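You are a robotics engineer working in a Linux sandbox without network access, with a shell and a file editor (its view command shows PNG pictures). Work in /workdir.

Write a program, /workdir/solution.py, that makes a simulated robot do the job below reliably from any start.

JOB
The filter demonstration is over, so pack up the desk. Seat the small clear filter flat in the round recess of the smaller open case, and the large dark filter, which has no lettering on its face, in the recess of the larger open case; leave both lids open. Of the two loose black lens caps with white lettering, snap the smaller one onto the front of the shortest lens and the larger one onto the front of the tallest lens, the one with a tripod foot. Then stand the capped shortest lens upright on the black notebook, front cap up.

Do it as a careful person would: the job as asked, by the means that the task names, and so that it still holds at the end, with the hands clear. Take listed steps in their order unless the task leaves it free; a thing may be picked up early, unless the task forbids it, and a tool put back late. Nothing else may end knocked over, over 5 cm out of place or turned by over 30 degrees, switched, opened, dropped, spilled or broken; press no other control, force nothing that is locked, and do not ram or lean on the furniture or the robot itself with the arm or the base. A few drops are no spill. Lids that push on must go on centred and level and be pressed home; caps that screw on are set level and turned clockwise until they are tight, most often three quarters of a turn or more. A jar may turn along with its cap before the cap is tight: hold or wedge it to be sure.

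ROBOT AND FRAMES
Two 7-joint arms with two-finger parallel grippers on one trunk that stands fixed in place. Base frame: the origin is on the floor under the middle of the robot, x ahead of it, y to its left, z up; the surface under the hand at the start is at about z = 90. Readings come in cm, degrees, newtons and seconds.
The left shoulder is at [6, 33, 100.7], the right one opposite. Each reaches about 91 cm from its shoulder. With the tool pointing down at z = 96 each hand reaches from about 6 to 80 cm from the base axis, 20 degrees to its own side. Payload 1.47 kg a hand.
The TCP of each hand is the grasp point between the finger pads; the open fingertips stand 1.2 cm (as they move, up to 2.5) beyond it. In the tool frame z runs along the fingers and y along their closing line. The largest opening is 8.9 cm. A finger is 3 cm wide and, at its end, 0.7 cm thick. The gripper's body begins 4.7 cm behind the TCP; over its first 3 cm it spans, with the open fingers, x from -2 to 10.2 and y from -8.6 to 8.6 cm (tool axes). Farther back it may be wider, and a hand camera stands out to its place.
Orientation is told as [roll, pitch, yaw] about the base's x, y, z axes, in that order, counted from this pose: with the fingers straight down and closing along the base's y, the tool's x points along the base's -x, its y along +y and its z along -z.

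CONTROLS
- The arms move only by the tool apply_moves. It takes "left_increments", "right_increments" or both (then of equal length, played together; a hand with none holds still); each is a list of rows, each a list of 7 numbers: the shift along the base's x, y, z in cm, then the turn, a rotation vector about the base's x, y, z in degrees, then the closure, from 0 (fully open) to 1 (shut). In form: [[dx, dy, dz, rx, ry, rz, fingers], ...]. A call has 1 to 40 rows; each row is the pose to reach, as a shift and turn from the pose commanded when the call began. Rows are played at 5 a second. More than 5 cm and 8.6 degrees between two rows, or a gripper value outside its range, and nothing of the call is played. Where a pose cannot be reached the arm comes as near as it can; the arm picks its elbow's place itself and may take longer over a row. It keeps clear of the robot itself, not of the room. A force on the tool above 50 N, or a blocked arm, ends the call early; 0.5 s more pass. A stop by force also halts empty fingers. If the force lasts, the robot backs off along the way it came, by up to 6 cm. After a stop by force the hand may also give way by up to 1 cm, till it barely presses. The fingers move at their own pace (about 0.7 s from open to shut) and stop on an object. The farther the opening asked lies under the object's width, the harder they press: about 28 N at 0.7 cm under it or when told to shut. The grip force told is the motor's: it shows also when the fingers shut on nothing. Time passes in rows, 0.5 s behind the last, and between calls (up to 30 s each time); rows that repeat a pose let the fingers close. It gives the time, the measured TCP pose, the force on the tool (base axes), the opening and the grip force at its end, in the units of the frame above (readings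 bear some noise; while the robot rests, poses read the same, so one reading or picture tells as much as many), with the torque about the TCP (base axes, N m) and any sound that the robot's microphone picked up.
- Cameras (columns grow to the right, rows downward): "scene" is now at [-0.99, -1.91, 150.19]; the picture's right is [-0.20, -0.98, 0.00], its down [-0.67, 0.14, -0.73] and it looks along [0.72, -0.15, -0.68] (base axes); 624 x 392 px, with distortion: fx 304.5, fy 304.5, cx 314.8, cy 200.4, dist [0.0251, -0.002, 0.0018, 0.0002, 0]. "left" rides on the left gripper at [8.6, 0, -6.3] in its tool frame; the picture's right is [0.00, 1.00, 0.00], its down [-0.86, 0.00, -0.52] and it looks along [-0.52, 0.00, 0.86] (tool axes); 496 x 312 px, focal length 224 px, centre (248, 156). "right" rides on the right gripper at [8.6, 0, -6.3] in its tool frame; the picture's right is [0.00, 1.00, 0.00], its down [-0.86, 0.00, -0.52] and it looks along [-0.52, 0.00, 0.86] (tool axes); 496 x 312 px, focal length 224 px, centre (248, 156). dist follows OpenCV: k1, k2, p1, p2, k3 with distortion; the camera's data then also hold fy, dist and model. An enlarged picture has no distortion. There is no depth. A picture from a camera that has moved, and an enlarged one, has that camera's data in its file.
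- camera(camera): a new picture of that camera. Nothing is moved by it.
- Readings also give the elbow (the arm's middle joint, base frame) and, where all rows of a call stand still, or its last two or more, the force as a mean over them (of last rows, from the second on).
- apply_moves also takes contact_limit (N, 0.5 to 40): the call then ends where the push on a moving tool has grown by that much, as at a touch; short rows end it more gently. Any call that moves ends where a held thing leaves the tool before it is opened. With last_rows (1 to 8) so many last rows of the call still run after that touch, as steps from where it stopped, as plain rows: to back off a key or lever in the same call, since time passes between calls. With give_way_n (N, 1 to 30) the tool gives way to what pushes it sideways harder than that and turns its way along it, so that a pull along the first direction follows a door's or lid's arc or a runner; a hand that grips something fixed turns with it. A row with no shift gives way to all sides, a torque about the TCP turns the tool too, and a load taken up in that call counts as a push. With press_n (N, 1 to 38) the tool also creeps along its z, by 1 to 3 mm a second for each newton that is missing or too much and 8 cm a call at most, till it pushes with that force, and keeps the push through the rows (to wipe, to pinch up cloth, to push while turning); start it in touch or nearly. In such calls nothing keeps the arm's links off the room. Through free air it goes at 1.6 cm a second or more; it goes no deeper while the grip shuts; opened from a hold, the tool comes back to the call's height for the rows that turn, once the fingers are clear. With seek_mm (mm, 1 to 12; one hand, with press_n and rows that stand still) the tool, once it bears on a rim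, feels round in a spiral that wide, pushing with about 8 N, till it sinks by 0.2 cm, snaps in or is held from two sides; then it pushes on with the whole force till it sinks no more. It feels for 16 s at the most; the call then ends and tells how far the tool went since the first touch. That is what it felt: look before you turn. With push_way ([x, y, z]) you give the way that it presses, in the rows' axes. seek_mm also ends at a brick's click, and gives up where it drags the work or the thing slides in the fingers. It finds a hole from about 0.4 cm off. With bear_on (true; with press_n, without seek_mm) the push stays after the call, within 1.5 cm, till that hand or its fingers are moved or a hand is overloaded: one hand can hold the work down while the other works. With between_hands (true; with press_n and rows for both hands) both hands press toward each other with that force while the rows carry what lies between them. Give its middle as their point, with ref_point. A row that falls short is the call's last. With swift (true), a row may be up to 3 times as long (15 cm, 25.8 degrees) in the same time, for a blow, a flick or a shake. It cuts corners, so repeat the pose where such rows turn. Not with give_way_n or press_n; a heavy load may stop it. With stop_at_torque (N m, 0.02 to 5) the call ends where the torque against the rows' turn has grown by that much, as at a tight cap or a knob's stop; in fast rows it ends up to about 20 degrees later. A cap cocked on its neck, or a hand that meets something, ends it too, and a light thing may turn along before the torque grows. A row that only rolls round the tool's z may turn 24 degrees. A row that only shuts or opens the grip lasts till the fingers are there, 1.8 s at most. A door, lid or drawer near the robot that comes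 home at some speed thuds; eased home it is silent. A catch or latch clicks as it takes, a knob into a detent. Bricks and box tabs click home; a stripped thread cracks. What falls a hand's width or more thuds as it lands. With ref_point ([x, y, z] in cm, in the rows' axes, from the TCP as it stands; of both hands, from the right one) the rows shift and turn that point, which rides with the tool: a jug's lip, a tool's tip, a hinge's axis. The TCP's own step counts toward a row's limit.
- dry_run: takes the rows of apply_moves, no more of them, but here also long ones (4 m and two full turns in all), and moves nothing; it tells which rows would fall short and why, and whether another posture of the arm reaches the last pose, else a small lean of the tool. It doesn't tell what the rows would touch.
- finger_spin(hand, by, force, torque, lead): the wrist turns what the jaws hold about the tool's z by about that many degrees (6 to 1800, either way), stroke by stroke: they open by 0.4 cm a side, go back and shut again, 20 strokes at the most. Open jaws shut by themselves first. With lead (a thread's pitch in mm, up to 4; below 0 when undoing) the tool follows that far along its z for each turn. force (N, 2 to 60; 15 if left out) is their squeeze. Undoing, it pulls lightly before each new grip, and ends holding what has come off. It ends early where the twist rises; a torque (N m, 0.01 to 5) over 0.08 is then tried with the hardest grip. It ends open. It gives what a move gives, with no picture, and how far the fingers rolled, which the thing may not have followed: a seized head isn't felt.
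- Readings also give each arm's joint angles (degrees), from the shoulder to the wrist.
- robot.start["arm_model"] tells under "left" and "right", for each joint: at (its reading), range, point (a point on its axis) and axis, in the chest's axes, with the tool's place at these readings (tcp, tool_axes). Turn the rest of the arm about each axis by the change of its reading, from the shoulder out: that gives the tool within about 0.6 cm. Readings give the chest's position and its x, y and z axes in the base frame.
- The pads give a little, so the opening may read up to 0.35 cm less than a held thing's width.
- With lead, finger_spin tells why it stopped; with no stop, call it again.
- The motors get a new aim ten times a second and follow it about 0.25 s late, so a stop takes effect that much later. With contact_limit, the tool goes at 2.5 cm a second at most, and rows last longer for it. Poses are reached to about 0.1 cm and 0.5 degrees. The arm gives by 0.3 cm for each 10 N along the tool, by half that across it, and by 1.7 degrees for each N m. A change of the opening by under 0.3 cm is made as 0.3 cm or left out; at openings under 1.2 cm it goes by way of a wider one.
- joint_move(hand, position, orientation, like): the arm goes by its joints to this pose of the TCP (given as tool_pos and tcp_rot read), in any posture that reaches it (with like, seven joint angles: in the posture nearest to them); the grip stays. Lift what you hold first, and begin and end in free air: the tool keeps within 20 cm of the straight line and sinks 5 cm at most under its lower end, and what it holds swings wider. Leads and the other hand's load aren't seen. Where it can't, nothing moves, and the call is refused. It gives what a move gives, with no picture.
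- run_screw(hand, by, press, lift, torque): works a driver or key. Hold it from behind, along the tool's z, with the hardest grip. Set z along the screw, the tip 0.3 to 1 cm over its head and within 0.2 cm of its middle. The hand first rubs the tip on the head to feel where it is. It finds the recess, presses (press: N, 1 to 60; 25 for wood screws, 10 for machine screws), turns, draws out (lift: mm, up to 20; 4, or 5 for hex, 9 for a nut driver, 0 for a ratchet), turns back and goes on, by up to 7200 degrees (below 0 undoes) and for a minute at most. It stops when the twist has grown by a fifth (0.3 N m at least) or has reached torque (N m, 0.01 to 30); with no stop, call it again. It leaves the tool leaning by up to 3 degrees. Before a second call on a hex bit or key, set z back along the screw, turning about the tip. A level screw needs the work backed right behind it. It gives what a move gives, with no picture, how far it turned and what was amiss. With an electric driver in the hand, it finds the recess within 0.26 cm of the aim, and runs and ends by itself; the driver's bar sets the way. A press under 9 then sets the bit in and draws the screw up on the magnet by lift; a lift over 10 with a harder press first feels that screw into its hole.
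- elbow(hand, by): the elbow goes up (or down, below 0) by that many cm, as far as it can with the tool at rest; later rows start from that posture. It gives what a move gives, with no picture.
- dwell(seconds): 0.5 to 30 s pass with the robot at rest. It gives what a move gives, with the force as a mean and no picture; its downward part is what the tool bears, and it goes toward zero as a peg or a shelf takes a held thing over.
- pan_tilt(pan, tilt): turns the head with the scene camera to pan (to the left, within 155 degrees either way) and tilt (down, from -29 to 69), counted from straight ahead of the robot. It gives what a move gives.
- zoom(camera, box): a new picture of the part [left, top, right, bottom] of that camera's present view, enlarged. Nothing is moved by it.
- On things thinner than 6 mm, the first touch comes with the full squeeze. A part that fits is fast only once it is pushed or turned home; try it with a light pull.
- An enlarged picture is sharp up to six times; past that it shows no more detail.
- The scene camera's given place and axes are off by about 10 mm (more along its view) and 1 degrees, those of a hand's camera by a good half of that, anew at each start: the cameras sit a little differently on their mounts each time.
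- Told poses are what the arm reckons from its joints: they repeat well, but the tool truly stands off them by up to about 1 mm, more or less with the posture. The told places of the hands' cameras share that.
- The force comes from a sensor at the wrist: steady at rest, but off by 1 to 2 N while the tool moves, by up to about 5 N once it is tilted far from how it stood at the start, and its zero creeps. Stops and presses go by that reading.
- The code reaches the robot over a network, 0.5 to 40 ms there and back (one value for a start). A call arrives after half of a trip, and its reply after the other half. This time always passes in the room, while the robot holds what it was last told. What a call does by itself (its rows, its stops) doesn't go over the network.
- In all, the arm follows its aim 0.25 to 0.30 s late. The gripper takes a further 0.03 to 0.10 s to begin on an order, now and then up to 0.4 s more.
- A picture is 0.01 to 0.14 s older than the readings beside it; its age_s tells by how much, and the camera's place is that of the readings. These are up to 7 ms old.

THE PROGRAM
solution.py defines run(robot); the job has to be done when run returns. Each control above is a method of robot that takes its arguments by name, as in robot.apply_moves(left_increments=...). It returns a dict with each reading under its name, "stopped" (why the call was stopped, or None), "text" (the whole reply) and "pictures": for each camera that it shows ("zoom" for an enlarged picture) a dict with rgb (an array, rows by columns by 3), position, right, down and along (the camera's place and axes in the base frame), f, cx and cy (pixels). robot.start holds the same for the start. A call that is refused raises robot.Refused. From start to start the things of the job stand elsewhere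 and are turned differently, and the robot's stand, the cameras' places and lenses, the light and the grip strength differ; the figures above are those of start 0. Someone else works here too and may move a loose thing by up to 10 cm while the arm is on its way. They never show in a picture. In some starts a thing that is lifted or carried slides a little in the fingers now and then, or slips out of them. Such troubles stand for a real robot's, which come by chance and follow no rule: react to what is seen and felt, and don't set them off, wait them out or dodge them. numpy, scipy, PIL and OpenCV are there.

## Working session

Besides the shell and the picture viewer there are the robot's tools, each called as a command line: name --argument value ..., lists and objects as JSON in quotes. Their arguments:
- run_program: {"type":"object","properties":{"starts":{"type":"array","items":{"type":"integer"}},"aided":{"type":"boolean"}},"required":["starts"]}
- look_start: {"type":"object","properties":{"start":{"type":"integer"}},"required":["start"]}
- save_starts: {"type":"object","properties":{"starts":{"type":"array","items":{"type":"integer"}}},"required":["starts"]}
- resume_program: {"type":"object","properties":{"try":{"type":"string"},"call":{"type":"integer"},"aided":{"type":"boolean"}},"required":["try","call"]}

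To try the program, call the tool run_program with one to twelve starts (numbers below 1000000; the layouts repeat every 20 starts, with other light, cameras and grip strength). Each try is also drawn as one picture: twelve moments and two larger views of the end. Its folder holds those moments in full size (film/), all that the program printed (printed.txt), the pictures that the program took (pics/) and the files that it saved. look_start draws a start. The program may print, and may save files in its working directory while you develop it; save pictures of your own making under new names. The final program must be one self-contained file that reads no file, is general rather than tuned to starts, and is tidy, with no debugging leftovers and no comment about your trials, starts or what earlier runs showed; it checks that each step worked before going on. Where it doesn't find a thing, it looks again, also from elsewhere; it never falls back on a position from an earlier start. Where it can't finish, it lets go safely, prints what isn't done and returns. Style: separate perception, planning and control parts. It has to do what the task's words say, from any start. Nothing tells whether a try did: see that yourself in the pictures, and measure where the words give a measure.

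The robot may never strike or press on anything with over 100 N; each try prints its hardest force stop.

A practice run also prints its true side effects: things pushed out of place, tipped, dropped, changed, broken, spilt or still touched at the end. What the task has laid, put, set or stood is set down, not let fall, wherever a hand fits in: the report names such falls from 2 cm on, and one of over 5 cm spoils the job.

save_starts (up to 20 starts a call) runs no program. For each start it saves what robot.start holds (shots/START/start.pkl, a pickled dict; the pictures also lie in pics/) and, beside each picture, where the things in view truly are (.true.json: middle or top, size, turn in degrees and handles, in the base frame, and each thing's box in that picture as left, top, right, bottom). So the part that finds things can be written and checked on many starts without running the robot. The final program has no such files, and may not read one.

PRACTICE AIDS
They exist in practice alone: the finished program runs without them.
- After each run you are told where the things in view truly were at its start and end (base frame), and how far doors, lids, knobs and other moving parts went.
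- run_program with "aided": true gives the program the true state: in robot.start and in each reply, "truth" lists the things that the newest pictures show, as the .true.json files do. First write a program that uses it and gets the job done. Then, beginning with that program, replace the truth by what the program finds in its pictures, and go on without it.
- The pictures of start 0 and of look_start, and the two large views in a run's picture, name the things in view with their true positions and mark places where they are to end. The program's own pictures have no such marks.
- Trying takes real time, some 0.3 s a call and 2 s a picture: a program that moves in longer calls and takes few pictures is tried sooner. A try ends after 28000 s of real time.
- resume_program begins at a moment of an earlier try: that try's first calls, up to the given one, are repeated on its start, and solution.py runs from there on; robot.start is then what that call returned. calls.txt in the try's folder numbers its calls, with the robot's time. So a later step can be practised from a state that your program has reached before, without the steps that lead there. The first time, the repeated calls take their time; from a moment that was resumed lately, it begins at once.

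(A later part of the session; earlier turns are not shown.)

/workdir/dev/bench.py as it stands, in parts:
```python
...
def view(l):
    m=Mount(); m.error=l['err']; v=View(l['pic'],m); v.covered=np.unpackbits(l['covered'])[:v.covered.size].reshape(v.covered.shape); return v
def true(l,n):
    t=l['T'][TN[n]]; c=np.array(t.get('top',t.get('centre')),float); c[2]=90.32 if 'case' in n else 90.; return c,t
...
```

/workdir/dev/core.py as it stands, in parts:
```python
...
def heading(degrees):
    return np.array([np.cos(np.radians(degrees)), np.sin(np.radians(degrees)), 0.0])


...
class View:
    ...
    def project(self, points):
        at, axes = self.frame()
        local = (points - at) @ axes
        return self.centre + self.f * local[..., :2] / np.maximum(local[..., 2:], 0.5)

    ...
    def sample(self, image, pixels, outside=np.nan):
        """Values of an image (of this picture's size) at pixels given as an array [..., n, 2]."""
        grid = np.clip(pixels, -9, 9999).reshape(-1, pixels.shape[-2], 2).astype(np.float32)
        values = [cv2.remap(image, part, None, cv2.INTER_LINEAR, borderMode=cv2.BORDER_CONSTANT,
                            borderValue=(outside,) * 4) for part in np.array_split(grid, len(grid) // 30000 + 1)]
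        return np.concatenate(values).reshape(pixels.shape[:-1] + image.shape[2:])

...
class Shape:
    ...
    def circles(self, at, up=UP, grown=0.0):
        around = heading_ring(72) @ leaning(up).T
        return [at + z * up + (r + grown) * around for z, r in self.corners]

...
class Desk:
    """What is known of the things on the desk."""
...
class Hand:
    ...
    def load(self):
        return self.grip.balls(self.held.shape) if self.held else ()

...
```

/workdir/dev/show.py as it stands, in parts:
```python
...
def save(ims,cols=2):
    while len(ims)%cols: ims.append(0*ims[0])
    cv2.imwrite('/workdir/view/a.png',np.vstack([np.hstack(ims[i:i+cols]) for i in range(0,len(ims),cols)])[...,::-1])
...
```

```bash
cd /workdir; cat src/d_control.py src/e_hand.py
```

```text
# ======================================================================================
# Control
# ======================================================================================

class Trouble(Exception):
    """A step went wrong; the job looks again and repeats it."""


class Moved(Trouble):
    """A thing is no longer where it was measured."""


class Link:
    """The robot's calls, with the newest readings and the sounds heard since they were last asked for."""

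    def __init__(self, robot):
        self.robot, self.reading, self.sounds = robot, dict(robot.start), []

    def call(self, name, **arguments):
        try:
            reply = getattr(self.robot, name)(**arguments)
        except self.robot.Refused as refusal:
            raise Trouble(f"{name} was refused: {refusal}") from None
        self.reading.update(reply)
        if reply.get("heard"):
            self.sounds.append(str(reply["heard"]))
        return reply

    def heard(self):
        sounds, self.sounds = " ".join(self.sounds), []
        return sounds


class Arm:
    """Moves one arm.  Keeps the commanded pose (aim), since rows count from it."""
    ROWS_A_CALL = 20

    def __init__(self, link, side):
        self.link, self.side = link, side
        start = link.reading
        self.kinematics = Kinematics(start["arm_model"][side], start["chest position"], start["chest axes"])
        self.aim, self.opening = self.pose, FULL_GAP
        self.dither = np.random.default_rng(0)

    def read(self, name):
        return np.array(self.link.reading[f"{self.side}_{name}"], float)

    @property
    def joints(self):
        return self.read("joint angles")

    @property
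    def gap(self):
        return float(self.read("finger_gap"))

    @property
    def pose(self):
        axes = Rotation.from_euler("xyz", self.read("tcp_rot"), degrees=True).as_matrix() @ TOOL_DOWN
        return self.kinematics.pose_of(self.read("tool_pos"), axes, self.joints)

    def play(self, poses, **options):
        """Runs through poses; tells why it stopped, or None."""
        closure = float(np.clip(1 - self.opening / FULL_GAP, 0, 1))
        for first in range(0, len(poses), self.ROWS_A_CALL):
            part, back = poses[first:first + self.ROWS_A_CALL], self.aim.axes.T
            rows = [[*map(float, p.at - self.aim.at),
                     *map(float, Rotation.from_matrix(p.axes @ back).as_rotvec(degrees=True)), closure] for p in part]
            reply = self.link.call("apply_moves", **{f"{self.side}_increments": rows}, **options)
            self.aim, pose = part[-1], self.pose
            if reply["stopped"] or norm(pose.at - self.aim.at) > 0.2:
                self.aim = pose if norm(pose.up - self.aim.up) > 0.015 or abs(pose.yaw - self.aim.yaw) > 1 \
                    else replace(self.aim, at=pose.at)
            if reply["stopped"]:
                return reply["stopped"]
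        return None

    def move(self, *waypoints, step=4.0, rest=0):
        """Goes through free air."""
        poses = between(self.aim, waypoints, step)
        stopped = self.play(poses + poses[-1:] * rest)
        if not stopped and norm(self.pose.at - poses[-1].at) > 0.2:
            stopped = self.play(between(self.aim, poses[-1:], min(step, 1.0)))
        if stopped or norm(self.pose.at - poses[-1].at) > 0.5:
            raise Trouble(f"the {self.side} arm did not arrive: {stopped or 'out of reach'}")

    def swing(self, pose, joints):
        """Goes by the joints to a pose in a given posture."""
        angles = Rotation.from_matrix(pose.axes @ TOOL_DOWN).as_euler("xyz", degrees=True)
        try:
            self.link.call("joint_move", hand=self.side, position=[*map(float, pose.at)],
                           orientation=[*map(float, angles)], like=[*map(float, joints)])
        finally:
            self.aim = self.pose
        if norm(self.aim.at - pose.at) > 0.5:
            raise Trouble(f"the {self.side} arm did not arrive")
        self.aim = replace(pose, yaw=self.aim.yaw + wrapped(pose.yaw - self.aim.yaw))

    def set_fingers(self, opening):
        self.opening = min(opening, FULL_GAP)
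        self.play([self.aim] * 2)

    def touch(self, goal, force=2.0, step=0.1):
        """Creeps to a pose; tells whether it met something on the way."""
        return bool(self.play(between(self.aim, [goal], step), contact_limit=force))

    def press(self, force, **options):
        """Pushes along the tool for a moment; gives the force that was reached."""
        stopped = self.play([self.aim] * 6, press_n=force, **options)
        self.aim = replace(self.aim, at=self.pose.at)
        if stopped:
            raise Trouble(f"the {self.side} arm could not press: {stopped}")
        return float(self.read("force") @ self.aim.up)

    def settle(self, goal, sideways=0.03, height=0.04):
        """Brings the measured TCP close to the goal.  The joints move in small steps, so the aim is varied."""
        for attempt in range(25):
            error, slack = goal.at - self.pose.at, 1 + attempt / 8
            if norm(error[:2]) <= sideways * slack and abs(error[2]) <= height * slack:
                note("settled", attempt, error.round(2), level=1)
                return
            up = unit(goal.up + flat(self.dither.uniform(-0.005, 0.005, 3)))
            self.play([Pose(goal.at + np.clip(error / 2, -0.05, 0.05), goal.yaw, up)])


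class Camera:
    """Takes enlarged pictures; these have no distortion."""

    def __init__(self, link, name):
        self.link, self.name, self.mount = link, name, Mount()
        self.whole = View(link.reading["pictures"][name], self.mount)

    def zoom(self, points=None):
        """A picture of the part of the view that holds these points, or of all of it."""
        low, high = np.zeros(2), np.array(self.whole.size, float)
        if points is not None:
            pixels = self.whole.project(points)
            middle, half = (pixels.max(0) + pixels.min(0)) / 2, np.ptp(pixels, axis=0) / 2 + 4
            half = np.minimum(np.clip((half / high).max(), 0.06, 0.5) * high, high / 2)
            middle = np.clip(middle, half, high - half)
            low, high = middle - half, middle + half
        box = [*map(int, np.round(np.r_[low, high]))]
        return View(self.link.call("zoom", camera=self.name, box=box)["pictures"]["zoom"], self.mount)


class HandCamera(Camera):
    def __init__(self, link, arm):
        super().__init__(link, arm.side)
        self.arm, pose = arm, arm.pose
        self.offset, self.turn = (self.whole.told_at - pose.at) @ pose.axes, pose.axes.T @ self.whole.told_axes

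    def from_pose(self, pose):
        """The whole view's geometry with the tool at a pose."""
        self.whole.told_at, self.whole.told_axes = pose.at + pose.axes @ self.offset, pose.axes @ self.turn
        return self.whole

    def zoom(self, points=None):
        pose = self.arm.pose
        self.from_pose(pose)
        view = super().zoom(points)
        view.cover(finger_hulls(pose, self.arm.gap))
        return view
class Hand:
    """One arm with its camera, and the skills that the job is made of."""

    def __init__(self, link, side, desk):
        self.link, self.side, self.desk, self.arm = link, side, desk, Arm(link, side)
        self.camera = HandCamera(link, self.arm)
        self.planner = Planner(self.arm.kinematics, desk, self.camera.from_pose)
        self.held, self.grip, self.calibrated, self.parked = None, None, False, False

    # ---- travelling ----

    @property
    def load(self):
        return self.grip.balls(self.held.shape) if self.held else ()

    @property
    def high(self):
        return self.arm.aim.at[2] > self.desk.height + 31.5

    def swing(self, pose):
        self.arm.swing(pose, self.arm.kinematics.elbow_up(pose))
        self.parked = False

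    def visit(self, poses, tries=6):
        """Goes to the first of some poses to which there is a clear way."""
        arm = self.arm
        for goal in islice(poses, tries):
            if self.high and not self.held and goal.at[2] < arm.aim.at[2] - 3:
                above = self.planner.high_pose(goal.at, 33.0)
                self.swing(replace(above, yaw=goal.yaw))
            waypoints = self.planner.route(arm.joints, arm.aim, goal, arm.gap, self.load)
            if waypoints:
                note("go", self.side, [(*w.at.round(1), round(w.yaw)) for w in waypoints], level=2)
                arm.move(*waypoints, rest=1)
                return
        raise Trouble(f"the {self.side} hand finds no clear way")

    def go(self, pose):
        self.visit([pose])

    def rise(self):
        if not self.high:
            here = self.arm.aim
            self.visit(replace(self.planner.high_pose(here.at + shift, 33.0), yaw=here.yaw)
                       for shift in np.vstack([np.zeros(3), 15 * heading_ring(5)]))

    def direction(self, outward):
        """A far place at an angle from straight ahead, counted towards this arm's side."""
        shoulder = self.arm.kinematics.shoulder
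        return shoulder + 60 * heading(outward * np.sign(shoulder[1]))

    def park(self):
        if not self.parked:
            self.rise()
            self.swing(self.planner.high_pose(self.direction(85), 36.0, farthest=30.0))
            self.parked = True

    # ---- looking ----

    def picture(self, points=None):
        view = self.camera.zoom(points)
        if self.held:
            view.cover(self.held.shape.hulls(*self.grip.thing_at(self.arm.pose), 0.4))
        return view

    def look_around(self):
        self.desk.take_in(self.picture(), 0.8 if self.calibrated else 1.5)

    def overview(self, at, farthest=45.0):
        self.rise()
        self.arm.set_fingers(FULL_GAP)
        self.swing(self.planner.high_pose(at, lean=25.0, farthest=farthest))
        self.look_around()

    def look_from(self, thing, yaw, **options):
        self.visit(self.planner.viewpoints(thing, yaw, self.arm.gap, self.load, **options))

    def close_up(self, thing):
        view = self.picture(np.vstack(thing.shape.circles(thing.at, thing.up, 1.2 + thing.doubt)))
        view.cover([hull for other in self.desk.present(thing) if other.kind == "lens" for hull in other.hulls(0.3)])
        return view

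    def find_again(self, thing):
        """Looks for a thing that is not where it was, from here and from higher up."""
        note("lost", thing.name)
        thing.doubt = max(thing.doubt, 1.5)
        for turn in (None, 0, 120, -120):
            if turn is not None:
                self.look_from(thing, self.arm.kinematics.plain_yaw(thing.at) + turn, heights=(25, 17, 11), margin=4.0)
            self.look_around()
            if thing in self.desk.seen:
                return
        thing.lost = True
        raise Trouble(f"the {thing.name} is not in sight")

    def measure(self, thing):
        """Fixes a round thing's pose from close up."""
        self.arm.set_fingers(self.arm.opening if self.held else FULL_GAP)
        spin = self.arm.aim.yaw - self.arm.kinematics.plain_yaw(thing.at)
        views = self.views_all_round(thing, (60, -60) if spin > 0 else (-60, 60), ((9, 12, 17, 25),))
        if not self.desk.fix_pose(thing, views):
            raise Trouble(f"the {thing.name} could not be measured")

    def confirm(self, thing):
        """A last look before the hand comes down on a thing."""
        if not self.desk.fix_place(thing, self.close_up(thing)):
            self.find_again(thing)
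            raise Moved(f"the {thing.name} has been moved")

    def views_all_round(self, thing, spins, heights):
        """Close pictures of a thing from several sides; it is looked for anew if it moves meanwhile."""
        for _ in range(3):
            views, plain = [], self.arm.kinematics.plain_yaw(thing.at)
            for spin, choices in product(spins, heights):
                self.look_from(thing, plain + spin, heights=choices)
                views.append(self.close_up(thing))
                if not self.desk.recognise(thing, views[-1], settle=self.calibrated):
                    break
            else:
                return views
            self.find_again(thing)
        raise Trouble(f"the {thing.name} does not stay in sight")

    def calibrate(self, target, level):
        """Finds how the camera sits on its mount, from a sharp target and, if that is tilted, a level thing."""
        self.arm.set_fingers(FULL_GAP)
        views = self.views_all_round(target, (-120, 0, 120), ((15, 19, 25), (7, 10, 13)))
        done = self.desk.fix_mount(target, views, self.camera.mount)
        if done and tilt_of(target.up) > 1.0:
            views = self.views_all_round(level, (60, -60), ((10, 14, 18),))
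            done = self.desk.fix_mount_height(level, views, self.camera.mount)
        if not done:
            raise Trouble(f"the {self.side} camera could not be calibrated")
        self.calibrated = True

    # ---- feeling ----

    def feel(self, station, above, below, sideways=0.1):
        """How far above a station the tool meets something, or None."""
        self.arm.move(station.raised(above), step=2.0)
        self.arm.settle(station.raised(above), sideways, 0.1)
        if self.arm.touch(station.raised(-below)):
            return float((self.arm.pose.at - station.at) @ UP / station.up[2])
        return None

    def feel_desk(self, near):
        """Finds the desk's height with the fingertips, on a bare spot."""
        grip = Grip.planned(TOUCH_GAP, 0.0)
        for at in self.planner.bare_places(near, 5.0):
            station = self.planner.station(grip, at, UP, TOUCH_GAP, [])
            if station and station.merit > 3:
                self.go(station.pose.raised(HOVER + 2))
                self.arm.set_fingers(TOUCH_GAP)
                met = self.feel(station.pose, HOVER, 3.0)
                self.draw_back(HOVER + 1)
                if met is not None:
                    return at[2] + met
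        raise Trouble("the fingers did not find the desk")

    # ---- taking and putting ----

    def straddle(self, thing, pose, grip):
        """Brings the open fingers down beside a thing; tells by how much the desk there is higher than thought."""
        clear = thing.shape.height + CAP_HEIGHT + 0.2 - grip.tips
        self.arm.set_fingers(open_gap(thing))
        self.go(pose.raised(max(HOVER, clear + 1)))
        if thing.kind != "lens" and self.desk.lies_flat(thing):
            to_desk = grip.tips + tip_reach(2 * thing.shape.radius) - tip_reach(self.arm.gap)
            met = self.feel(pose.raised(-to_desk), clear + to_desk, 0.4)
            note("desk touch", met)
            if met is not None and abs(met) < 0.3:
                return met
        elif self.feel(pose, clear, 0.0) is None:
            return 0.0
        self.arm.move(pose.raised(max(HOVER, clear + 1)))
        raise Trouble(f"the fingers did not get down beside the {thing.name}")

    def pick(self, thing, station):
        arm, width, grip = self.arm, 2 * thing.shape.radius, station.grip
        arm.set_fingers(FULL_GAP)
        self.look_from(thing, station.pose.yaw)
        self.confirm(thing)
        pose = grip.tool_pose(thing.at, thing.up, station.pose.yaw)
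        met = self.straddle(thing, pose, grip)
        pose = pose.raised(met)
        arm.move(pose, step=1.0)
        arm.settle(pose, 0.1, 0.03)
        arm.set_fingers(width - 0.9)
        note("gripped", thing.name, arm.gap, arm.read("gripper_force"), (arm.pose.at - pose.at).round(2))
        if not -0.45 < arm.gap - width < 0.2:
            arm.set_fingers(open_gap(thing))
            self.draw_back()
            raise Trouble(f"the fingers missed the {thing.name}")
        self.held, thing.held, thing.host = thing, True, None
        self.grip = Grip.measured(arm.pose, thing.at + met * UP, thing.up)
        self.grip = replace(self.grip, at=self.grip.at * [1, 0, 1])
        arm.move(pose.raised(0.6), step=0.3)
        arm.move(pose.raised(HOVER), step=1.5, rest=1)
        self.check_grip()

    def check_grip(self):
        """Sees whether the held thing is still in the fingers, and how it sits there."""
        thing, pose = self.held, self.arm.pose
        if abs(self.arm.gap - 2 * thing.shape.radius) > 0.6:
            raise Trouble(f"the {thing.name} has slipped")
        if thing.kind == "lens":
            return
        at, up = self.grip.thing_at(pose)
        view = self.camera.zoom(np.vstack(thing.shape.circles(at, up, 1.2)))
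        same = fit(thing.shape, [view], at, up, reaches=(0.3, 0.12, 0.08))
        free = fit(thing.shape, [view], at, up, height=0.3, tilt=5.0)
        note("held", thing, ((same.at - at) @ pose.axes).round(2), round(same.support, 2), "free", ((free.at - at) @ pose.axes).round(2), np.degrees((free.up - up) @ pose.axes)[:2].round(1), round(free.support, 2), round(free.seen, 2))
        note("true in hand", thing, pose, self.grip)

    def lower_onto(self, host):
        """Carries the held thing to its host and lowers it; gives its pose there and how far above its seat it is."""
        thing, arm = self.held, self.arm
        for _ in range(3):
            station = self.planner.put_station(thing, self.grip, host, arm.aim.yaw)
            if not station:
                raise Trouble(f"there is no room to put the {thing.name} on the {host.name}")
            try:
                self.aim_at(host, station)
                break
            except Moved:
                self.measure(host)
        else:
            raise Trouble(f"the {host.name} does not stay in place")
        self.check_grip()
        pose = self.grip.tool_pose(*seat_of(host), station.pose.yaw)
        self.go(pose.raised(HOVER))
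        met = self.feel(pose, 1.5, -0.45)
        met = self.feel(pose, 0.45, 0.4, sideways=0.03) if met is None else met
        note("lowered", thing.name, met, (arm.pose.at - pose.at).round(2))
        return pose, met

    def aim_at(self, host, station):
        if host.kind in ("case", "lens"):
            self.look_from(host, station.pose.yaw, heights=(5.5, 8, 11, 17))
            self.confirm(host)

    def let_go(self):
        """Opens the fingers a little, just off the surface."""
        thing, arm = self.held, self.arm
        thing.at, thing.up = self.grip.thing_at(arm.pose)
        self.held, thing.held, thing.doubt = None, False, 0.3
        arm.set_fingers(2 * thing.shape.radius + RELEASE)

    def draw_back(self, height=HOVER):
        self.arm.move(self.arm.aim.raised(0.8), step=0.4)
        self.arm.move(self.arm.aim.raised(height - 0.8), step=2.0)
```

```bash
cd /workdir; cat src/f_job.py; cat dev/trace_run.py dev/show.py dev/bench.py; cat solution.py; ls runs | tail -30
```

```text
# ======================================================================================
# The job
# ======================================================================================

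class Job:
    ATTEMPTS = 6

    def __init__(self, robot):
        self.link, self.desk = Link(robot), Desk()
        self.head = Camera(self.link, "scene")
        self.hands = [Hand(self.link, side, self.desk) for side in ("left", "right")]

    # ---- finding things ----

    def use(self, hand):
        """Only one hand works at a time; the other waits at its side."""
        for other in self.hands:
            if other is not hand:
                other.park()
        return hand

    def nearest_hand(self, at):
        return min(self.hands, key=lambda hand: hand.planner.distance(at) + 8 * hand.parked)

    def look_with_head(self):
        self.use(None)
        view = self.head.zoom()
        for hand in self.hands:
            arm = hand.arm
            column = [(*(arm.kinematics.shoulder - drop * UP), 8.5) for drop in (0, 8, 16, 24)]
            view.cover(ball_hulls(np.vstack([arm.kinematics.link_balls(arm.joints),
                                             hand_balls(arm.pose, arm.gap)[::3], column])))
        self.desk.take_in(view, 3.5)

    def survey(self, *wanted):
        """Looks with the head, then with each hand from several places, till the wanted things are found."""
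        def found():
            return all(thing.at is not None and not thing.lost for thing in wanted)

        if not found():
            self.look_with_head()
        for hand, (outward, radius) in product(self.hands, ((-35, 45), (5, 45), (45, 45), (70, 30), (-10, 30), (-60, 33))):
            if found():
                break
            self.use(hand).overview(hand.direction(outward), radius)
        return found()

    def ready(self, hand):
        """Puts a hand to work; the first time, its camera is calibrated, on an empty recess if one is near."""
        self.use(hand)
        if not hand.calibrated:
            def effort(thing):
                return abs(hand.planner.distance(thing.at) - 42)

            flat_things = [t for t in self.desk.standing() if t.kind != "book" and t.shape.height < 10 and not t.lost
                           and not self.desk.filled(t)]
            target = min(flat_things, key=lambda t: effort(t) + {"large case": 0, "small case": 12}.get(t.name, 30))
            level = min(flat_things, key=lambda t: effort(t) + 30 * (t.kind != "cap"))
            hand.overview(target.at)
            if not self.desk.felt:
                self.desk.set_height(hand.feel_desk(target.at))
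            hand.calibrate(target, level)
        return hand

    def measure(self, thing):
        hand = self.ready(self.nearest_hand(thing.at))
        hand.overview(thing.at)
        if thing.kind != "book":
            hand.measure(thing)
        if thing.kind == "case" or thing.shape is TALL_LENS:
            pass

    # ---- steps ----

    def fetch(self, thing, host):
        """Picks a thing up with the hand that can best take it to its host."""
        for part in (host, thing):
            self.measure(part)
        for leans in ((0,), (-8, 8, -14, 14)):
            options = [(station.merit - hand.parked, hand, station) for hand in self.hands
                       if (station := hand.planner.transfer(thing, host, leans))]
            if options:
                _, hand, station = max(options, key=lambda option: option[0])
                note("plan", hand.side, station)
                self.ready(hand).pick(thing, station)
                return hand
        raise Trouble(f"neither hand can take the {thing.name} to the {host.name}")

    def seat(self, disc, case):
        hand = self.fetch(disc, case)
        pose, met = hand.lower_onto(case)
        hand.arm.move(hand.arm.aim.raised(0.06))
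        hand.let_go()
        disc.host = case
        hand.draw_back()
        note("SEATED", disc, case, hand)

    def snap_on(self, cap, lens):
        hand = self.fetch(cap, lens)
        pose, met = hand.lower_onto(lens)
        arm = hand.arm
        self.link.heard()
        for _ in range(14):
            arm.play([arm.aim.raised(-0.1)] * 3)
            sound = self.link.heard()
            note("press", (arm.pose.at - pose.at).round(2), arm.read("force"), sound)
            if "snap" in sound or arm.read("force")[2] > 32:
                break
        arm.move(arm.pose.raised(0.0))
        hand.let_go()
        cap.host = lens
        hand.draw_back()

    def stand(self, lens, book):
        hand = self.fetch(lens, book)
        pose, met = hand.lower_onto(book)
        hand.let_go()
        lens.host = book
        hand.draw_back()

    def do(self):
        desk = self.desk
        self.survey(*[t for t in desk.things if t.name != "spare lens"])
        self.measure(desk["tall lens"])
        steps = [(self.seat, "clear filter", "small case"), (self.seat, "dark filter", "large case"),
                 (self.snap_on, "small cap", "short lens"), (self.snap_on, "large cap", "tall lens"),
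                 (self.stand, "short lens", "notebook")]
        for step, name, host in steps:
            for _ in range(2):
                try:
                    step(desk[name], desk[host])
                    break
                except Moved as trouble:
                    print(trouble)
        self.use(None)


def run(robot):
    Job(robot).do()
"""development runner: the program itself does not see the truth; the trace compares with it"""
import sys,time,pickle,traceback; sys.path.insert(0,'/workdir/dev')
import core
from core import *
from aid import Rec
TN={'notebook':'notebook','tall lens':'telephoto zoom lens','large case':'77mm polarizing filter case','small case':'58mm UV filter case','short lens':'standard prime lens','large cap':'telephoto zoom front cap','dark filter':'77mm polarizing filter','small cap':'standard prime front cap','clear filter':'58mm UV filter'}
MID={'clear filter':.335,'dark filter':.22,'small cap':.39,'large cap':.39,'short lens':3.55}
def traced(robot,main=None,LEVEL=0):
    rec=Rec(robot); full=open('trace.txt','w')
    def tr(n):
        t=rec.T.get(TN.get(n)); return None if t is None else (np.array(t.get('top',t.get('centre')),float),t)
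    def hook(*a,level=0):
        out=[]; thing=None
        if a[0]=='true in hand':
            _,th,pose,g=a; t=tr(th.name); c=t[0].copy(); c[2]=(t[1]['foot_top_z'][0]+t[1]['foot_top_z'][1])/2 if 0 else c[2]
            a=('   true-grip',((c-(MID[th.name])*pose.axes@g.up-pose.at)@pose.axes-g.at).round(2),'tilt',t[1]['tilt'])
        for x in a:
            if isinstance(x,Thing):
                thing=x; out.append(x.name); rec.log[-1].setdefault('thing',x.name); t=tr(x.name)
                if t: out.append(f"[true {t[0]} t{t[1].get('tilt')} z{t[1].get('foot_top_z',[0])[0]}]")
            elif isinstance(x,Fit):
                t=tr(thing.name) if thing else None; e=x.at-(flat(t[0]) if t else 0)
                out.append(f'({e[0]:.2f},{e[1]:.2f},{e[2]:.2f} t{tilt_of(x.up):.1f} s{x.support:.2f} v{x.seen:.2f})')
            elif isinstance(x,Station): out.append(f'(merit {x.merit:.2f} yaw {x.pose.yaw:.0f} lean {tilt_of(x.pose.up):.0f})')
            elif isinstance(x,Hand): pass
            elif isinstance(x,(float,np.floating)): out.append(f'{x:.2f}')
            else: out.append(str(x).replace('np.float64',''))
        line=f"{rec.last.get('time_s',0):.0f}s #{len(rec.log)} "+' '.join(out); print(line,file=full,flush=True)
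        if level<=LEVEL: print(line)
    ofit=core.fit; calls=[]
    def fit_(shape,views,at,up=UP,*a,**k):
        r=ofit(shape,views,at,up,*a,**k); return r
    oz=core.Camera.zoom
    def z(self,points=None):
        v=oz(self,points); rec.log[-1]['view']=v; rec.log[-1]['by']=[f.name for f in traceback.extract_stack()[-6:-1]]; return v
    core.Camera.zoom=z
    core.NOTE[0]=hook; t0=time.process_time()
    try: (main or core.run)(rec)
    except Exception: print(traceback.format_exc()[-1500:])
    finally:
        print('cpu',round(time.process_time()-t0),'pics',len(rec.log))
        for l in rec.log:
            if 'view' in l: v=l.pop('view'); l['err']=v.mount.error; l['covered']=np.packbits(v.covered>0)
        rec.save()
import sys,glob,pickle; sys.path.insert(0,'/workdir/dev')
from trace_run import *
from sheet import sheet
def load(run): return pickle.load(open(glob.glob(f'/workdir/runs/{run}*/log.pkl')[0],'rb'))
def tool(l):
    h=l['cam']; ax=Rotation.from_euler('xyz',l['read'][h+'_tcp_rot'],degrees=True).as_matrix()@TOOL_DOWN
    up=-ax[:,2]; return Pose(np.array(l['read'][h+'_tool_pos']),bearing(leaning(up).T@-ax[:,0]),up),l['read'][h+'_finger_gap']
def mk(l,err=None):
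    m=Mount()
    if err is not None: m.error=np.array(err,float)
    v=View(l['pic'],m)
    if l['cam']!='scene': v.cover(finger_hulls(*tool(l)))
    return v
def overlay(v,shape,at,up=UP,reach=.2,k=2):
    im=cv2.resize((255*(v.rgb/255)**.7).astype(np.uint8),None,fx=k,fy=k,interpolation=cv2.INTER_CUBIC)
    e,_=trace(v,shape,at,up,reach)
    if len(e):
        m=shape.miss(*v.rays(e),at,up)
        for p,d in zip(e,m): cv2.circle(im,tuple(((p+.5)*k).astype(int)),2,(0,255,0) if abs(d)<.06 else (255,0,0) if d>0 else (0,0,255),-1)
    return im
def save(ims,cols=2):
    while len(ims)%cols: ims.append(0*ims[0])
    cv2.imwrite('/workdir/view/a.png',np.vstack([np.hstack(ims[i:i+cols]) for i in range(0,len(ims),cols)])[...,::-1])
if __name__=='__main__':
    L=load(sys.argv[1]); idx=eval(sys.argv[2]); sheet([L[i-1]['pic']['rgb'][...,::-1] for i in idx],'/workdir/view/a.png',labels=[str(i) for i in idx],cols=3)
from show import *
import core
def view(l):
    m=Mount(); m.error=l['err']; v=View(l['pic'],m); v.covered=np.unpackbits(l['covered'])[:v.covered.size].reshape(v.covered.shape); return v
def true(l,n):
    t=l['T'][TN[n]]; c=np.array(t.get('top',t.get('centre')),float); c[2]=90.32 if 'case' in n else 90.; return c,t
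if __name__=='__main__':
  L=load('016'); D=Desk()
  for fl,st in((12,.3),(40,.2),(80,.14),(200,.08)):
    core.EDGE_FLOOR,core.EDGE_STEP=fl,st; print(fl,st)
    for n,idx in(('clear filter',(16,17)),('dark filter',(33,34)),('short lens',(40,41)),('small cap',(43,44)),('large cap',(53,54)),('tall lens',(50,51)),('small case',(13,14))):
        V=[view(L[i-1]) for i in idx]; c,_=true(L[idx[0]-1],n); f=fit(D[n].shape,V,c+[.2,.1,.05],UP,.5,5.); print('  ',n,(f.at-c).round(2),round(tilt_of(f.up),1),round(f.support,2))
    for n,i in(('clear filter',19),('clear filter',21),('dark filter',36),('dark filter',38),('small cap',46),('small cap',48),('large cap',56)):
        l=L[i-1]; p,g=tool(l); sh=D[n].shape; G=Grip.planned(2*sh.radius,TIP_HEIGHT[D[n].kind]); at,up=G.thing_at(p); v=view(l)
        a=fit(sh,[v],at,up,reaches=(.3,.12,.08)); f=fit(sh,[v],at,up,.3,5.); print('   held',n,((a.at-at)@p.axes).round(2),round(a.support,2),((f.at-at)@p.axes).round(2),np.degrees((f.up-up)@p.axes)[:2].round(1),round(f.support,2))
import sys; sys.path.insert(0,'/workdir/dev')
from trace_run import *
def main(robot):
    J=Job(robot); d=J.desk; J.survey(*[t for t in d.things if t.name!='spare lens'])
    for c,l in(('small cap','short lens'),('large cap','tall lens')):
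      for k in range(3):
       try:
        cap,lens=d[c],d[l]; h=J.fetch(cap,lens); a=h.arm
        st=h.planner.put_station(cap,h.grip,lens,a.aim.yaw); h.aim_at(lens,st); h.check_grip()
        base=h.grip.tool_pose(*seat_of(lens),st.pose.yaw); h.go(base.raised(HOVER))
        for off in(.45,.3,.2,.12,0):
            p=base.shifted(off*heading(bearing(base.at-a.kinematics.shoulder)+90))
            met=h.feel(p,.5,.4,.03); s=f'off {off} met {met:.2f} at {(a.pose.at-base.at).round(2)}'
            snd=''
            if met<.22:
              for f in(10,15,19,23,27,31,35):
                F=a.press(f); snd=J.link.heard(); s+=f"\n    {f}: {a.read('force')} {(a.pose.at-base.at).round(2)} {snd}"
                if snd: break
            h.camera.zoom(np.vstack(lens.shape.circles(lens.at))); T=robot.T
            print(s,T[TN[c]]['centre'],T[TN[c]]['tilt'],T[TN[l]]['centre'])
            if snd: break
            a.move(base.raised(1.5)); 
        h.let_go(); cap.host=lens; h.draw_back(); h.camera.zoom(); print('end',T[TN[c]]['centre'],T[TN[c]]['foot_top_z'],T[TN[c]]['tilt'],T[TN[l]]['centre']); break
       except Trouble as e:
        print('TROUBLE',e)
        for h in J.hands:
            if h.held: t=h.held; t.held=False; t.lost=True; h.held=None
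        J.survey(d[c],d[l])
def run(robot): traced(robot,main)
005_start0
006_start0
007_start0
008_start0
009_start0
010_start0
011_start0
012_start23
012_start29
013_start20
013_start21
013_start22
013_start24
013_start25
013_start26
013_start27
013_start28
013_start30
014_start31
014_start32
014_start33
014_start34
014_start35
014_start36
014_start37
014_start38
014_start39
015_start20
016_start20
017_start24
```

View /workdir/start0/pics/000_scene.png

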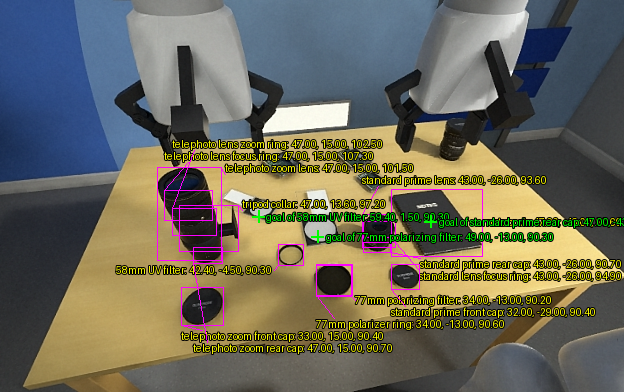

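```bash
cd /workdir; cat dev/aid.py dev/data.py dev/feas.py dev/sheet.py dev/montage.py; ls view runs/017_start24 shots | head -80; cat runs/017_start24/trace.txt | cut -c1-220 | head -90
```

```text
from core import *
import pickle
class Rec:
    """wraps the robot: keeps the truth and every picture"""
    def __init__(s,robot):
        s.r=robot; s.start=robot.start; s.Refused=robot.Refused; s.T={}; s.log=[]; s.last={}; s.tag=''; s.take(robot.start)
    def take(s,r):
        for t in r.get('truth') or []: s.T[t['name']]={**s.T.get(t['name'],{}),**t}
        s.last.update({k:v for k,v in r.items() if k not in('pictures','truth','text')})
    def __getattr__(s,n):
        def f(**kw):
            r=getattr(s.r,n)(**kw); s.take(r)
            for c,p in r['pictures'].items():
                s.log.append(dict(tag=s.tag,cam=kw.get('camera',c),box=kw.get('box'),pic=p,read=dict(s.last),T=dict(s.T)))
            return r
        return f
    def save(s,n='log.pkl'): pickle.dump(s.log,open(n,'wb'))
    def c(s,n): t=s.T[n]; return np.array(t.get('centre',t.get('top')),float)
NAMES=dict(uv='58mm UV filter',pol='77mm polarizing filter',c58='58mm UV filter case',c77='77mm polarizing filter case',prime='standard prime lens',tele='telephoto zoom lens',cap58='standard prime front cap',cap77='telephoto zoom front cap',book='notebook')
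def true_obstacles(rec):
    t=rec.c(NAMES['tele']); yaw=rec.T[NAMES['tele']]['yaw']
    return [Obstacle(t,113,4.4),Obstacle(t+5.8*heading(yaw),104.5,0.3,(2,2),yaw),Obstacle(rec.c(NAMES['prime']),97,3.8)]
def zoom_at(link,cam,pose,c,w):
    ax=pose.axes; pos=pose.at+ax@[8.6,0,-6.3]; r=ax@[0,1,0]; d=ax@[-.856,0,-.517]; a=ax@[-.517,0,.856]
    v=c-pos; z=v@a; u,vv=248+224.3*(v@r)/z,156+224.3*(v@d)/z; w=w*224.3/z; hh=w*312/496
    box=[max(0,int(u-w)),max(0,int(vv-hh)),min(496,int(u+w)),min(312,int(vv+hh))]
    return link.call('zoom',camera=cam,box=box)['pictures']['zoom']
def park(arm):
    k=arm.kinematics; s=1 if arm.side=='left' else -1
    at=k.shoulder+heading(s*85)*30; at[2]=126
    p=Pose(at,k.plain_yaw(at))
    if arm.aim.at[2]<122:
        at=arm.aim.at; d=flat(at-k.shoulder)
        arm.move(arm.aim.at_height(max(at[2],104)), Pose(flat(k.shoulder)+unit(d)*min(norm(d),48)+UP*123,arm.aim.yaw))
    arm.swing(p,k.elbow_up(p))
def ready(arm,goal):
    k=arm.kinematics; d=flat(goal.at-k.shoulder); at=flat(k.shoulder)+unit(d)*np.clip(norm(d),25,46)+UP*123
    p=Pose(at,goal.yaw); arm.swing(p,k.elbow_up(p))
import sys; sys.path.insert(0,'/workdir/dev')
import pickle,glob,cv2,numpy as np
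from sheet import sheet
def log(s): return pickle.load(open(sorted(glob.glob(f'/workdir/runs/01[234]_start{s}/log.pkl'))[-1],'rb'))
from aid import *
def truth(s):
    T=log(s)[-1]['T']; o={}
    for k,n in NAMES.items():
        t=T[n]; o[k]=dict(at=np.array(t.get('top',t.get('centre')),float),yaw=t['yaw'],tilt=t.get('tilt',0),z=t.get('foot_top_z'))
    return o,T
def kin(s=0):
    st=pickle.load(open(f'/workdir/shots/{s%20}/start.pkl','rb')); return {k:Kinematics(st['arm_model'][k],st['chest position'],st['chest axes']) for k in('left','right')}
from data import *
import time
TT={s:truth(s) for s in range(20,40)}; pickle.dump(TT,open('/workdir/dev/truth.pkl','wb'))
for s,(o,T) in TT.items():
    K=kin(s); t=o['tele']['at']; y=o['tele']['yaw']
    obs=[Obstacle(t,112.3,4.35),Obstacle(t+5.6*heading(y),98.6,0.1,(2.2,1.0),y),Obstacle(t+7.4*heading(y),104,0.1,(.35,1.9),y),Obstacle(t+4.6*heading(y+90),98,.8),Obstacle(o['prime']['at'],96.4,3.7)]
    out=f"{s} "
    for n,g,z in(('uv',7.2,90),('c58',6.5,90.7),('pol',8.9,90),('c77',8.5,90.7),('cap58',7.2,90),('prime',8.9,94.3),('book',8.9,95.6),('cap77',8.9,90),('tele',8.9,112.3)):
        c=o[n]['at'].copy(); c[2]=z; r=[]
        for side,k in K.items():
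            best=-9
            for lean in((0,) if n!='c58' else (0,12,24)):
              best=-9
              for spin in range(-165,166,15):
                for sg in((1,) if not lean else (1,-1)):
                    yaw=k.plain_yaw(c)+spin; up=unit(UP+sg*np.tan(np.radians(lean))*heading(yaw))
                    p=Pose(c+up*tip_reach(g),yaw,up); q=k.elbow_up(p)
                    if q is None: continue
                    room,_=k.room_along(q,[p,p.shifted(UP*2),p.shifted(UP*4)],g,[b for b in obs if n not in('prime','tele') or norm(flat(b.at-c))>9]); best=max(best,room)
              r.append(f'{min(best,9):.1f}' if best>-9 else '-')
            r.append('|')
        out+=f" {n}:"+' '.join(r[:-1])
    print(out,'tilts',[(n,T[NAMES[n]].get('tilt')) for n in('pol','c58','c77') if T[NAMES[n]].get('tilt')])
import pickle,cv2,numpy as np,sys
def sheet(ims,out,cols=3,scale=1.0,gamma=0.7,labels=None):
    o=[]
    for k,i in enumerate(ims):
        i=(255*(np.clip(i,0,255)/255.)**gamma).astype(np.uint8)
        i=cv2.resize(i,(int(496*scale),int(312*scale)),interpolation=cv2.INTER_CUBIC) if scale else i
        i=np.ascontiguousarray(i)
        if labels: cv2.putText(i,labels[k],(4,16),0,0.5,(0,0,255),1)
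        o.append(i)
    while len(o)%cols: o.append(np.zeros_like(o[0]))
    cv2.imwrite(out,np.vstack([np.hstack(o[i:i+cols]) for i in range(0,len(o),cols)]))
if __name__=='__main__':
    L=pickle.load(open(sys.argv[1],'rb'))
    L=[l for l in L if l['box'] and any(k in l['tag'] for k in sys.argv[2].split(','))]
    sheet([l['pic']['rgb'][:,:,::-1] for l in L],'/workdir/view/a.png',labels=[l['tag'] for l in L])
import pickle, cv2, numpy as np, sys
def load(s): return pickle.load(open(f'/workdir/shots/{s}/start.pkl','rb'))
if __name__=='__main__':
    for g in range(4):
        ims=[]
        for s in range(g*6,min(20,g*6+6)):
            im=load(s)['pictures']['scene']['rgb'][:,:,::-1].copy()
            cv2.putText(im,str(s),(5,25),0,0.9,(0,0,255),2)
            ims.append(im)
        while len(ims)<6: ims.append(np.zeros_like(ims[0]))
        cv2.imwrite(f'/workdir/view/m{g}.png',np.vstack([np.hstack(ims[i:i+2]) for i in (0,2,4)]))
    d=load(0)
    cv2.imwrite('/workdir/view/s0.png',cv2.resize(d['pictures']['scene']['rgb'][100:350,100:540,::-1],None,fx=3.2,fy=3.2,interpolation=cv2.INTER_CUBIC))
    cv2.imwrite('/workdir/view/r0.png',cv2.resize(d['pictures']['right']['rgb'][:,:,::-1],None,fx=3,fy=3,interpolation=cv2.INTER_CUBIC))
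runs/017_start24:
calls.txt
film
film.png
log.pkl
pics
printed.txt
solution.py
trace.txt

shots:
0
1
10
11
12
13
14
15
16
17
18
19
2
3
4
5
6
7
8
9

view:
a.png
b.png
m0.png
m1.png
m2.png
m3.png
r0.png
s0.png
7s #1 seen notebook 1.00 [ 47.49 -38.37  90.  ] 86 MOVED
7s #1 seen tall lens 0.93 [47.81 20.72 90.  ] 276 MOVED
7s #1 seen large case 1.00 [49.87 -7.52 90.32] 0 MOVED
7s #1 seen small case 1.00 [66.77  1.57 90.32] 38 MOVED
7s #1 seen short lens 1.00 [ 43.88 -20.63  90.  ] 0 MOVED
7s #1 seen large cap 1.00 [33.61 20.56 90.  ] 0 MOVED
7s #1 seen dark filter 1.00 [34.74 -7.53 90.  ] 0 MOVED
7s #1 seen small cap 1.00 [ 32.7 -23.6  90. ] 0 MOVED
7s #1 seen clear filter 1.00 [42.95  5.04 90.  ] 0 MOVED
12s #2 seen large case 0.95 [49.22 -7.56 90.32] 0 
12s #2 seen small case 0.97 [66.04  1.51 90.32] 40 
12s #2 seen short lens 0.94 [ 43.23 -20.55  90.  ] 0 
12s #2 seen large cap 1.00 [33.02 20.67 90.  ] 0 
12s #2 seen dark filter 1.00 [34.21 -7.57 90.  ] 0 
12s #2 seen small cap 1.00 [ 32.35 -23.48  90.  ] 0 
12s #2 seen clear filter 0.72 [42.42  5.01 90.  ] 0 
14s #2 go right [((49.4), (-21.1), (123.0), 195), ((55.2), (-19.6), (123.0), 195), ((55.2), (-19.6), (97.9), 195)]
19s #2 settled 0 [ 0.02 -0.02  0.01]
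29s #2 desk height 89.98
31s #2 go right [((55.3), (-19.5), (105.6), 195), ((49.2), (-5.6), (105.6), 90), ((49.2), (-5.6), (105.6), 90)]
35s #3 recognise large case [49.18 -7.97 90.32] 0.96 1.00
35s #3 go right [((49.2), (-5.6), (105.6), 90), ((49.2), (-5.6), (105.6), 90), ((49.2), (-5.6), (97.6), 90)]
37s #4 recognise large case [49.16 -7.92 90.32] 0.95 1.00
37s #4 go right [((49.2), (-5.6), (105.6), 90), ((47.5), (-8.6), (105.6), 210), ((47.5), (-8.6), (105.6), 210)]
41s #5 recognise large case [49.2  -7.8  90.43] 1.00 1.00
41s #5 go right [((47.5), (-8.6), (105.6), 210), ((47.5), (-8.6), (105.6), 210), ((47.5), (-8.6), (97.6), 210)]
43s #6 recognise large case [49.19 -7.87 90.45] 1.00 1.00
43s #6 go right [((47.5), (-8.6), (105.6), 210), ((51.0), (-8.6), (105.6), 330), ((51.0), (-8.6), (105.6), 330)]
48s #7 recognise large case [48.83 -7.86 90.47] 0.89 1.00
48s #7 go right [((51.0), (-8.6), (105.6), 330), ((51.0), (-8.6), (105.6), 330), ((51.0), (-8.6), (97.6), 330)]
49s #8 recognise large case [48.91 -7.87 90.47] 0.96 1.00
49s #8 mount [-0.096 -0.05   0.217 -0.007  0.006  0.002] large case [true [49.  -8.  90.3] t0 z90.0] (0.04,0.06,90.30 t0.1 s0.96 v1.00)
49s #8 go right [((51.0), (-8.6), (123.0), 330), ((45.5), (-11.5), (123.0), 330), ((45.5), (-11.5), (123.0), 330)]
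56s #9 seen notebook 0.99 [ 46.59 -38.58  89.98] 85 
56s #9 seen large case 0.98 [49.07 -7.86 90.3 ] 0 
56s #9 seen short lens 1.00 [ 43.07 -20.87  89.98] 0 
56s #9 seen large cap 1.00 [33.07 20.18 89.98] 0 
56s #9 seen dark filter 0.97 [34.11 -7.84 89.98] 0 
56s #9 seen small cap 1.00 [ 32.19 -23.79  89.98] 0 
56s #9 seen clear filter 0.97 [42.28  4.63 89.98] 0 
60s #9 go right [((37.8), (-24.2), (123.0), 258), ((42.7), (-22.8), (123.0), 258), ((42.7), (-22.8), (105.3), 258)]
62s #10 recognise short lens [ 43.33 -21.58  89.76] 0.70 1.00
62s #10 go right [((42.7), (-22.8), (105.3), 258), ((41.3), (-19.7), (105.3), 138), ((41.3), (-19.7), (105.0), 138)]
66s #11 recognise short lens [ 42.76 -20.62  89.43] 0.76 1.00
66s #11 measured short lens [true [ 43.  -21.   93.6] t0 z90.8] (-0.39,0.19,89.63 t3.8 s0.29 v1.00) (0.03,0.03,89.97 t0.0 s0.58 v1.00)
66s #11 go right [((41.3), (-19.7), (123.0), 138), ((36.6), (-21.4), (123.0), 138), ((36.6), (-21.4), (123.0), 138)]
72s #12 seen notebook 0.98 [ 46.78 -38.64  89.98] 85 
72s #12 seen large case 1.00 [49.07 -7.87 90.3 ] 0 
72s #12 seen short lens 1.00 [ 43.   -20.88  89.98] 0 
72s #12 seen large cap 1.00 [33.09 20.17 89.98] 0 
72s #12 seen dark filter 0.96 [34.06 -7.85 89.98] 0 
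72s #12 seen small cap 1.00 [ 32.13 -23.75  89.98] 0 
72s #12 seen clear filter 0.97 [42.28  4.63 89.98] 0 
75s #12 go right [((30.8), (-22.4), (123.0), 139), ((30.6), (-22.5), (123.0), 139), ((30.6), (-22.5), (99.7), 139)]
77s #13 recognise small cap [ 32.62 -24.12  91.24] 0.91 1.00
77s #13 go right [((30.6), (-22.5), (101.0), 139), ((32.2), (-26.0), (101.0), 259), ((32.2), (-26.0), (101.0), 259)]
82s #14 recognise small cap [ 32.29 -23.22  91.01] 0.72 1.00
82s #14 measured small cap [true [ 32.  -24.   90.4] t0 z90.0] (0.26,0.57,90.68 t25.8 s0.36 v1.00) (0.30,0.29,89.98 t0.0 s0.28 v1.00)
82s #14 go right [((32.2), (-26.0), (123.0), 259), ((32.1), (-26.0), (123.0), 259), ((32.1), (-26.0), (123.0), 259)]
87s #15 seen notebook 0.99 [ 46.58 -38.63  89.98] 85 
87s #15 seen large case 1.00 [49.09 -7.87 90.3 ] 0 
87s #15 seen short lens 1.00 [ 43.08 -20.86  89.98] 0 
87s #15 seen large cap 1.00 [33.09 20.15 89.98] 0 
87s #15 seen dark filter 0.97 [34.16 -7.82 89.98] 0 
87s #15 seen small cap 1.00 [ 32.23 -23.77  89.98] 0 
87s #15 seen clear filter 0.97 [42.31  4.64 89.98] 0 
90s #15 go right [((37.8), (-24.3), (123.0), 258), ((42.6), (-22.9), (123.0), 258), ((42.6), (-22.9), (105.3), 258)]
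92s #16 recognise short lens [ 43.43 -21.46  89.75] 0.65 1.00
92s #16 go right [((42.6), (-22.9), (105.3), 258), ((41.3), (-19.7), (105.3), 138), ((41.3), (-19.7), (105.0), 138)]
97s #17 recognise short lens [ 42.77 -20.6   89.46] 0.78 1.00
97s #17 measured short lens [true [ 43.  -21.   93.6] t0 z90.8] (-0.41,0.06,89.76 t4.8 s0.32 v1.00) (0.05,0.03,89.97 t0.0 s0.61 v1.00)
97s #17 go right [((41.3), (-19.7), (123.0), 138), ((36.7), (-21.4), (123.0), 138), ((36.7), (-21.4), (123.0), 138)]
102s #18 seen notebook 0.99 [ 46.78 -38.56  89.98] 85 
102s #18 seen large case 1.00 [49.12 -7.84 90.3 ] 0 
102s #18 seen short lens 0.99 [ 43.04 -20.86  89.98] 0 
102s #18 seen large cap 1.00 [33.14 20.22 89.98] 0 
102s #18 seen dark filter 0.97 [34.13 -7.81 89.98] 0 
102s #18 seen small cap 1.00 [ 32.16 -23.75  89.98] 0 
102s #18 seen clear filter 0.96 [42.33  4.66 89.98] 0 
105s #18 go right [((30.5), (-21.7), (123.0), 140), ((30.6), (-21.7), (123.0), 140), ((30.6), (-21.7), (100.7), 140)]
108s #19 recognise small cap [ 32.68 -24.03  91.49] 0.91 1.00
108s #19 go right [((30.6), (-21.7), (101.2), 140), ((32.2), (-25.9), (101.2), 260), ((32.2), (-25.9), (101.2), 260)]
112s #20 recognise small cap [ 32.31 -23.24  91.06] 0.74 1.00
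112s #20 measured small cap [true [ 32.  -24.   90.4] t0 z90.0] (0.30,0.64,90.87 t28.7 s0.36 v1.00) (0.37,0.54,89.98 t0.0 s0.28 v1.00)
112s #20 go right [((32.2), (-25.9), (123.0), 260), ((32.1), (-25.9), (123.0), 260), ((32.1), (-25.9), (123.0), 260)]
117s #21 seen notebook 0.98 [ 46.58 -38.8   89.98] 85 
117s #21 seen large case 1.00 [49.08 -7.89 90.3 ] 0 
117s #21 seen short lens 1.00 [ 43.08 -20.88  89.98] 0 
117s #21 seen large cap 1.00 [33.07 20.15 89.98] 0 
117s #21 seen dark filter 0.97 [34.15 -7.85 89.98] 0 
```

```bash
cd /workdir/dev; cat > /tmp/t1.py <<'E'
import sys; sys.path.insert(0,'/workdir/dev')
from bench import *
L=load('017'); D=Desk()
ims=[]
for i in (13,14):
    v=view(L[i-1]); c,_=true(L[i-1],'small cap'); sh=D['small cap'].shape
    im=cv2.resize((255*(v.rgb/255)**.5).astype(np.uint8),None,fx=1.6,fy=1.6,interpolation=cv2.INTER_CUBIC)
    for circ in sh.circles(c)[2:4]:
        for p in v.project(circ): cv2.circle(im,tuple(((p+.5)*1.6).astype(int)),1,(0,255,0),-1)
    ims.append(im)
    for az in (0,90,180,270):
        pts=np.array([c+[0,0,.5]+r*heading(az) for r in np.arange(2.4,4.3,.15)])
        print(i,az,[tuple(int(x) for x in q) for q in v.sample(v.rgb,v.project(pts)[None])[0]])
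save(ims)
E
python3 /tmp/t1.py
```

```text
13 0 [(33, 34, 35), (33, 34, 33), (36, 34, 36), (34, 34, 34), (20, 18, 9), (41, 34, 20), (56, 49, 31), (156, 132, 80), (173, 147, 90), (177, 149, 89), (181, 155, 91), (184, 155, 93), (184, 156, 93)]
13 90 [(42, 42, 41), (44, 41, 44), (44, 45, 44), (43, 44, 43), (42, 43, 42), (73, 61, 38), (86, 69, 39), (165, 141, 87), (172, 144, 83), (171, 147, 84), (179, 153, 90), (181, 151, 90), (182, 156, 92)]
13 180 [(36, 35, 35), (35, 34, 34), (33, 32, 34), (33, 34, 34), (104, 88, 56), (175, 148, 83), (177, 150, 84), (186, 160, 92), (189, 159, 92), (190, 161, 92), (192, 162, 93), (191, 162, 94), (192, 163, 96)]
13 270 [(50, 48, 49), (54, 53, 53), (52, 53, 53), (53, 51, 52), (58, 50, 37), (153, 129, 74), (165, 140, 80), (176, 149, 87), (180, 152, 91), (193, 163, 97), (192, 164, 98), (192, 163, 99), (195, 168, 102)]
14 0 [(43, 45, 45), (45, 45, 44), (38, 38, 38), (43, 42, 42), (25, 21, 15), (58, 48, 30), (153, 132, 83), (160, 136, 80), (161, 138, 85), (170, 144, 87), (178, 151, 91), (187, 158, 94), (183, 156, 91)]
14 90 [(50, 47, 50), (51, 50, 50), (53, 54, 53), (55, 54, 55), (26, 23, 19), (50, 42, 24), (64, 52, 30), (80, 68, 43), (91, 75, 47), (149, 128, 81), (176, 151, 92), (184, 159, 98), (185, 160, 97)]
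14 180 [(59, 60, 61), (49, 48, 49), (63, 62, 62), (60, 58, 59), (136, 119, 83), (183, 156, 102), (190, 161, 106), (197, 171, 111), (202, 174, 115), (201, 170, 112), (202, 174, 115), (200, 171, 113), (200, 173, 115)]
14 270 [(58, 58, 59), (59, 58, 59), (60, 59, 60), (62, 60, 62), (60, 58, 51), (180, 157, 109), (187, 159, 108), (187, 162, 107), (192, 168, 111), (195, 167, 109), (193, 167, 110), (199, 172, 116), (197, 169, 113)]
```

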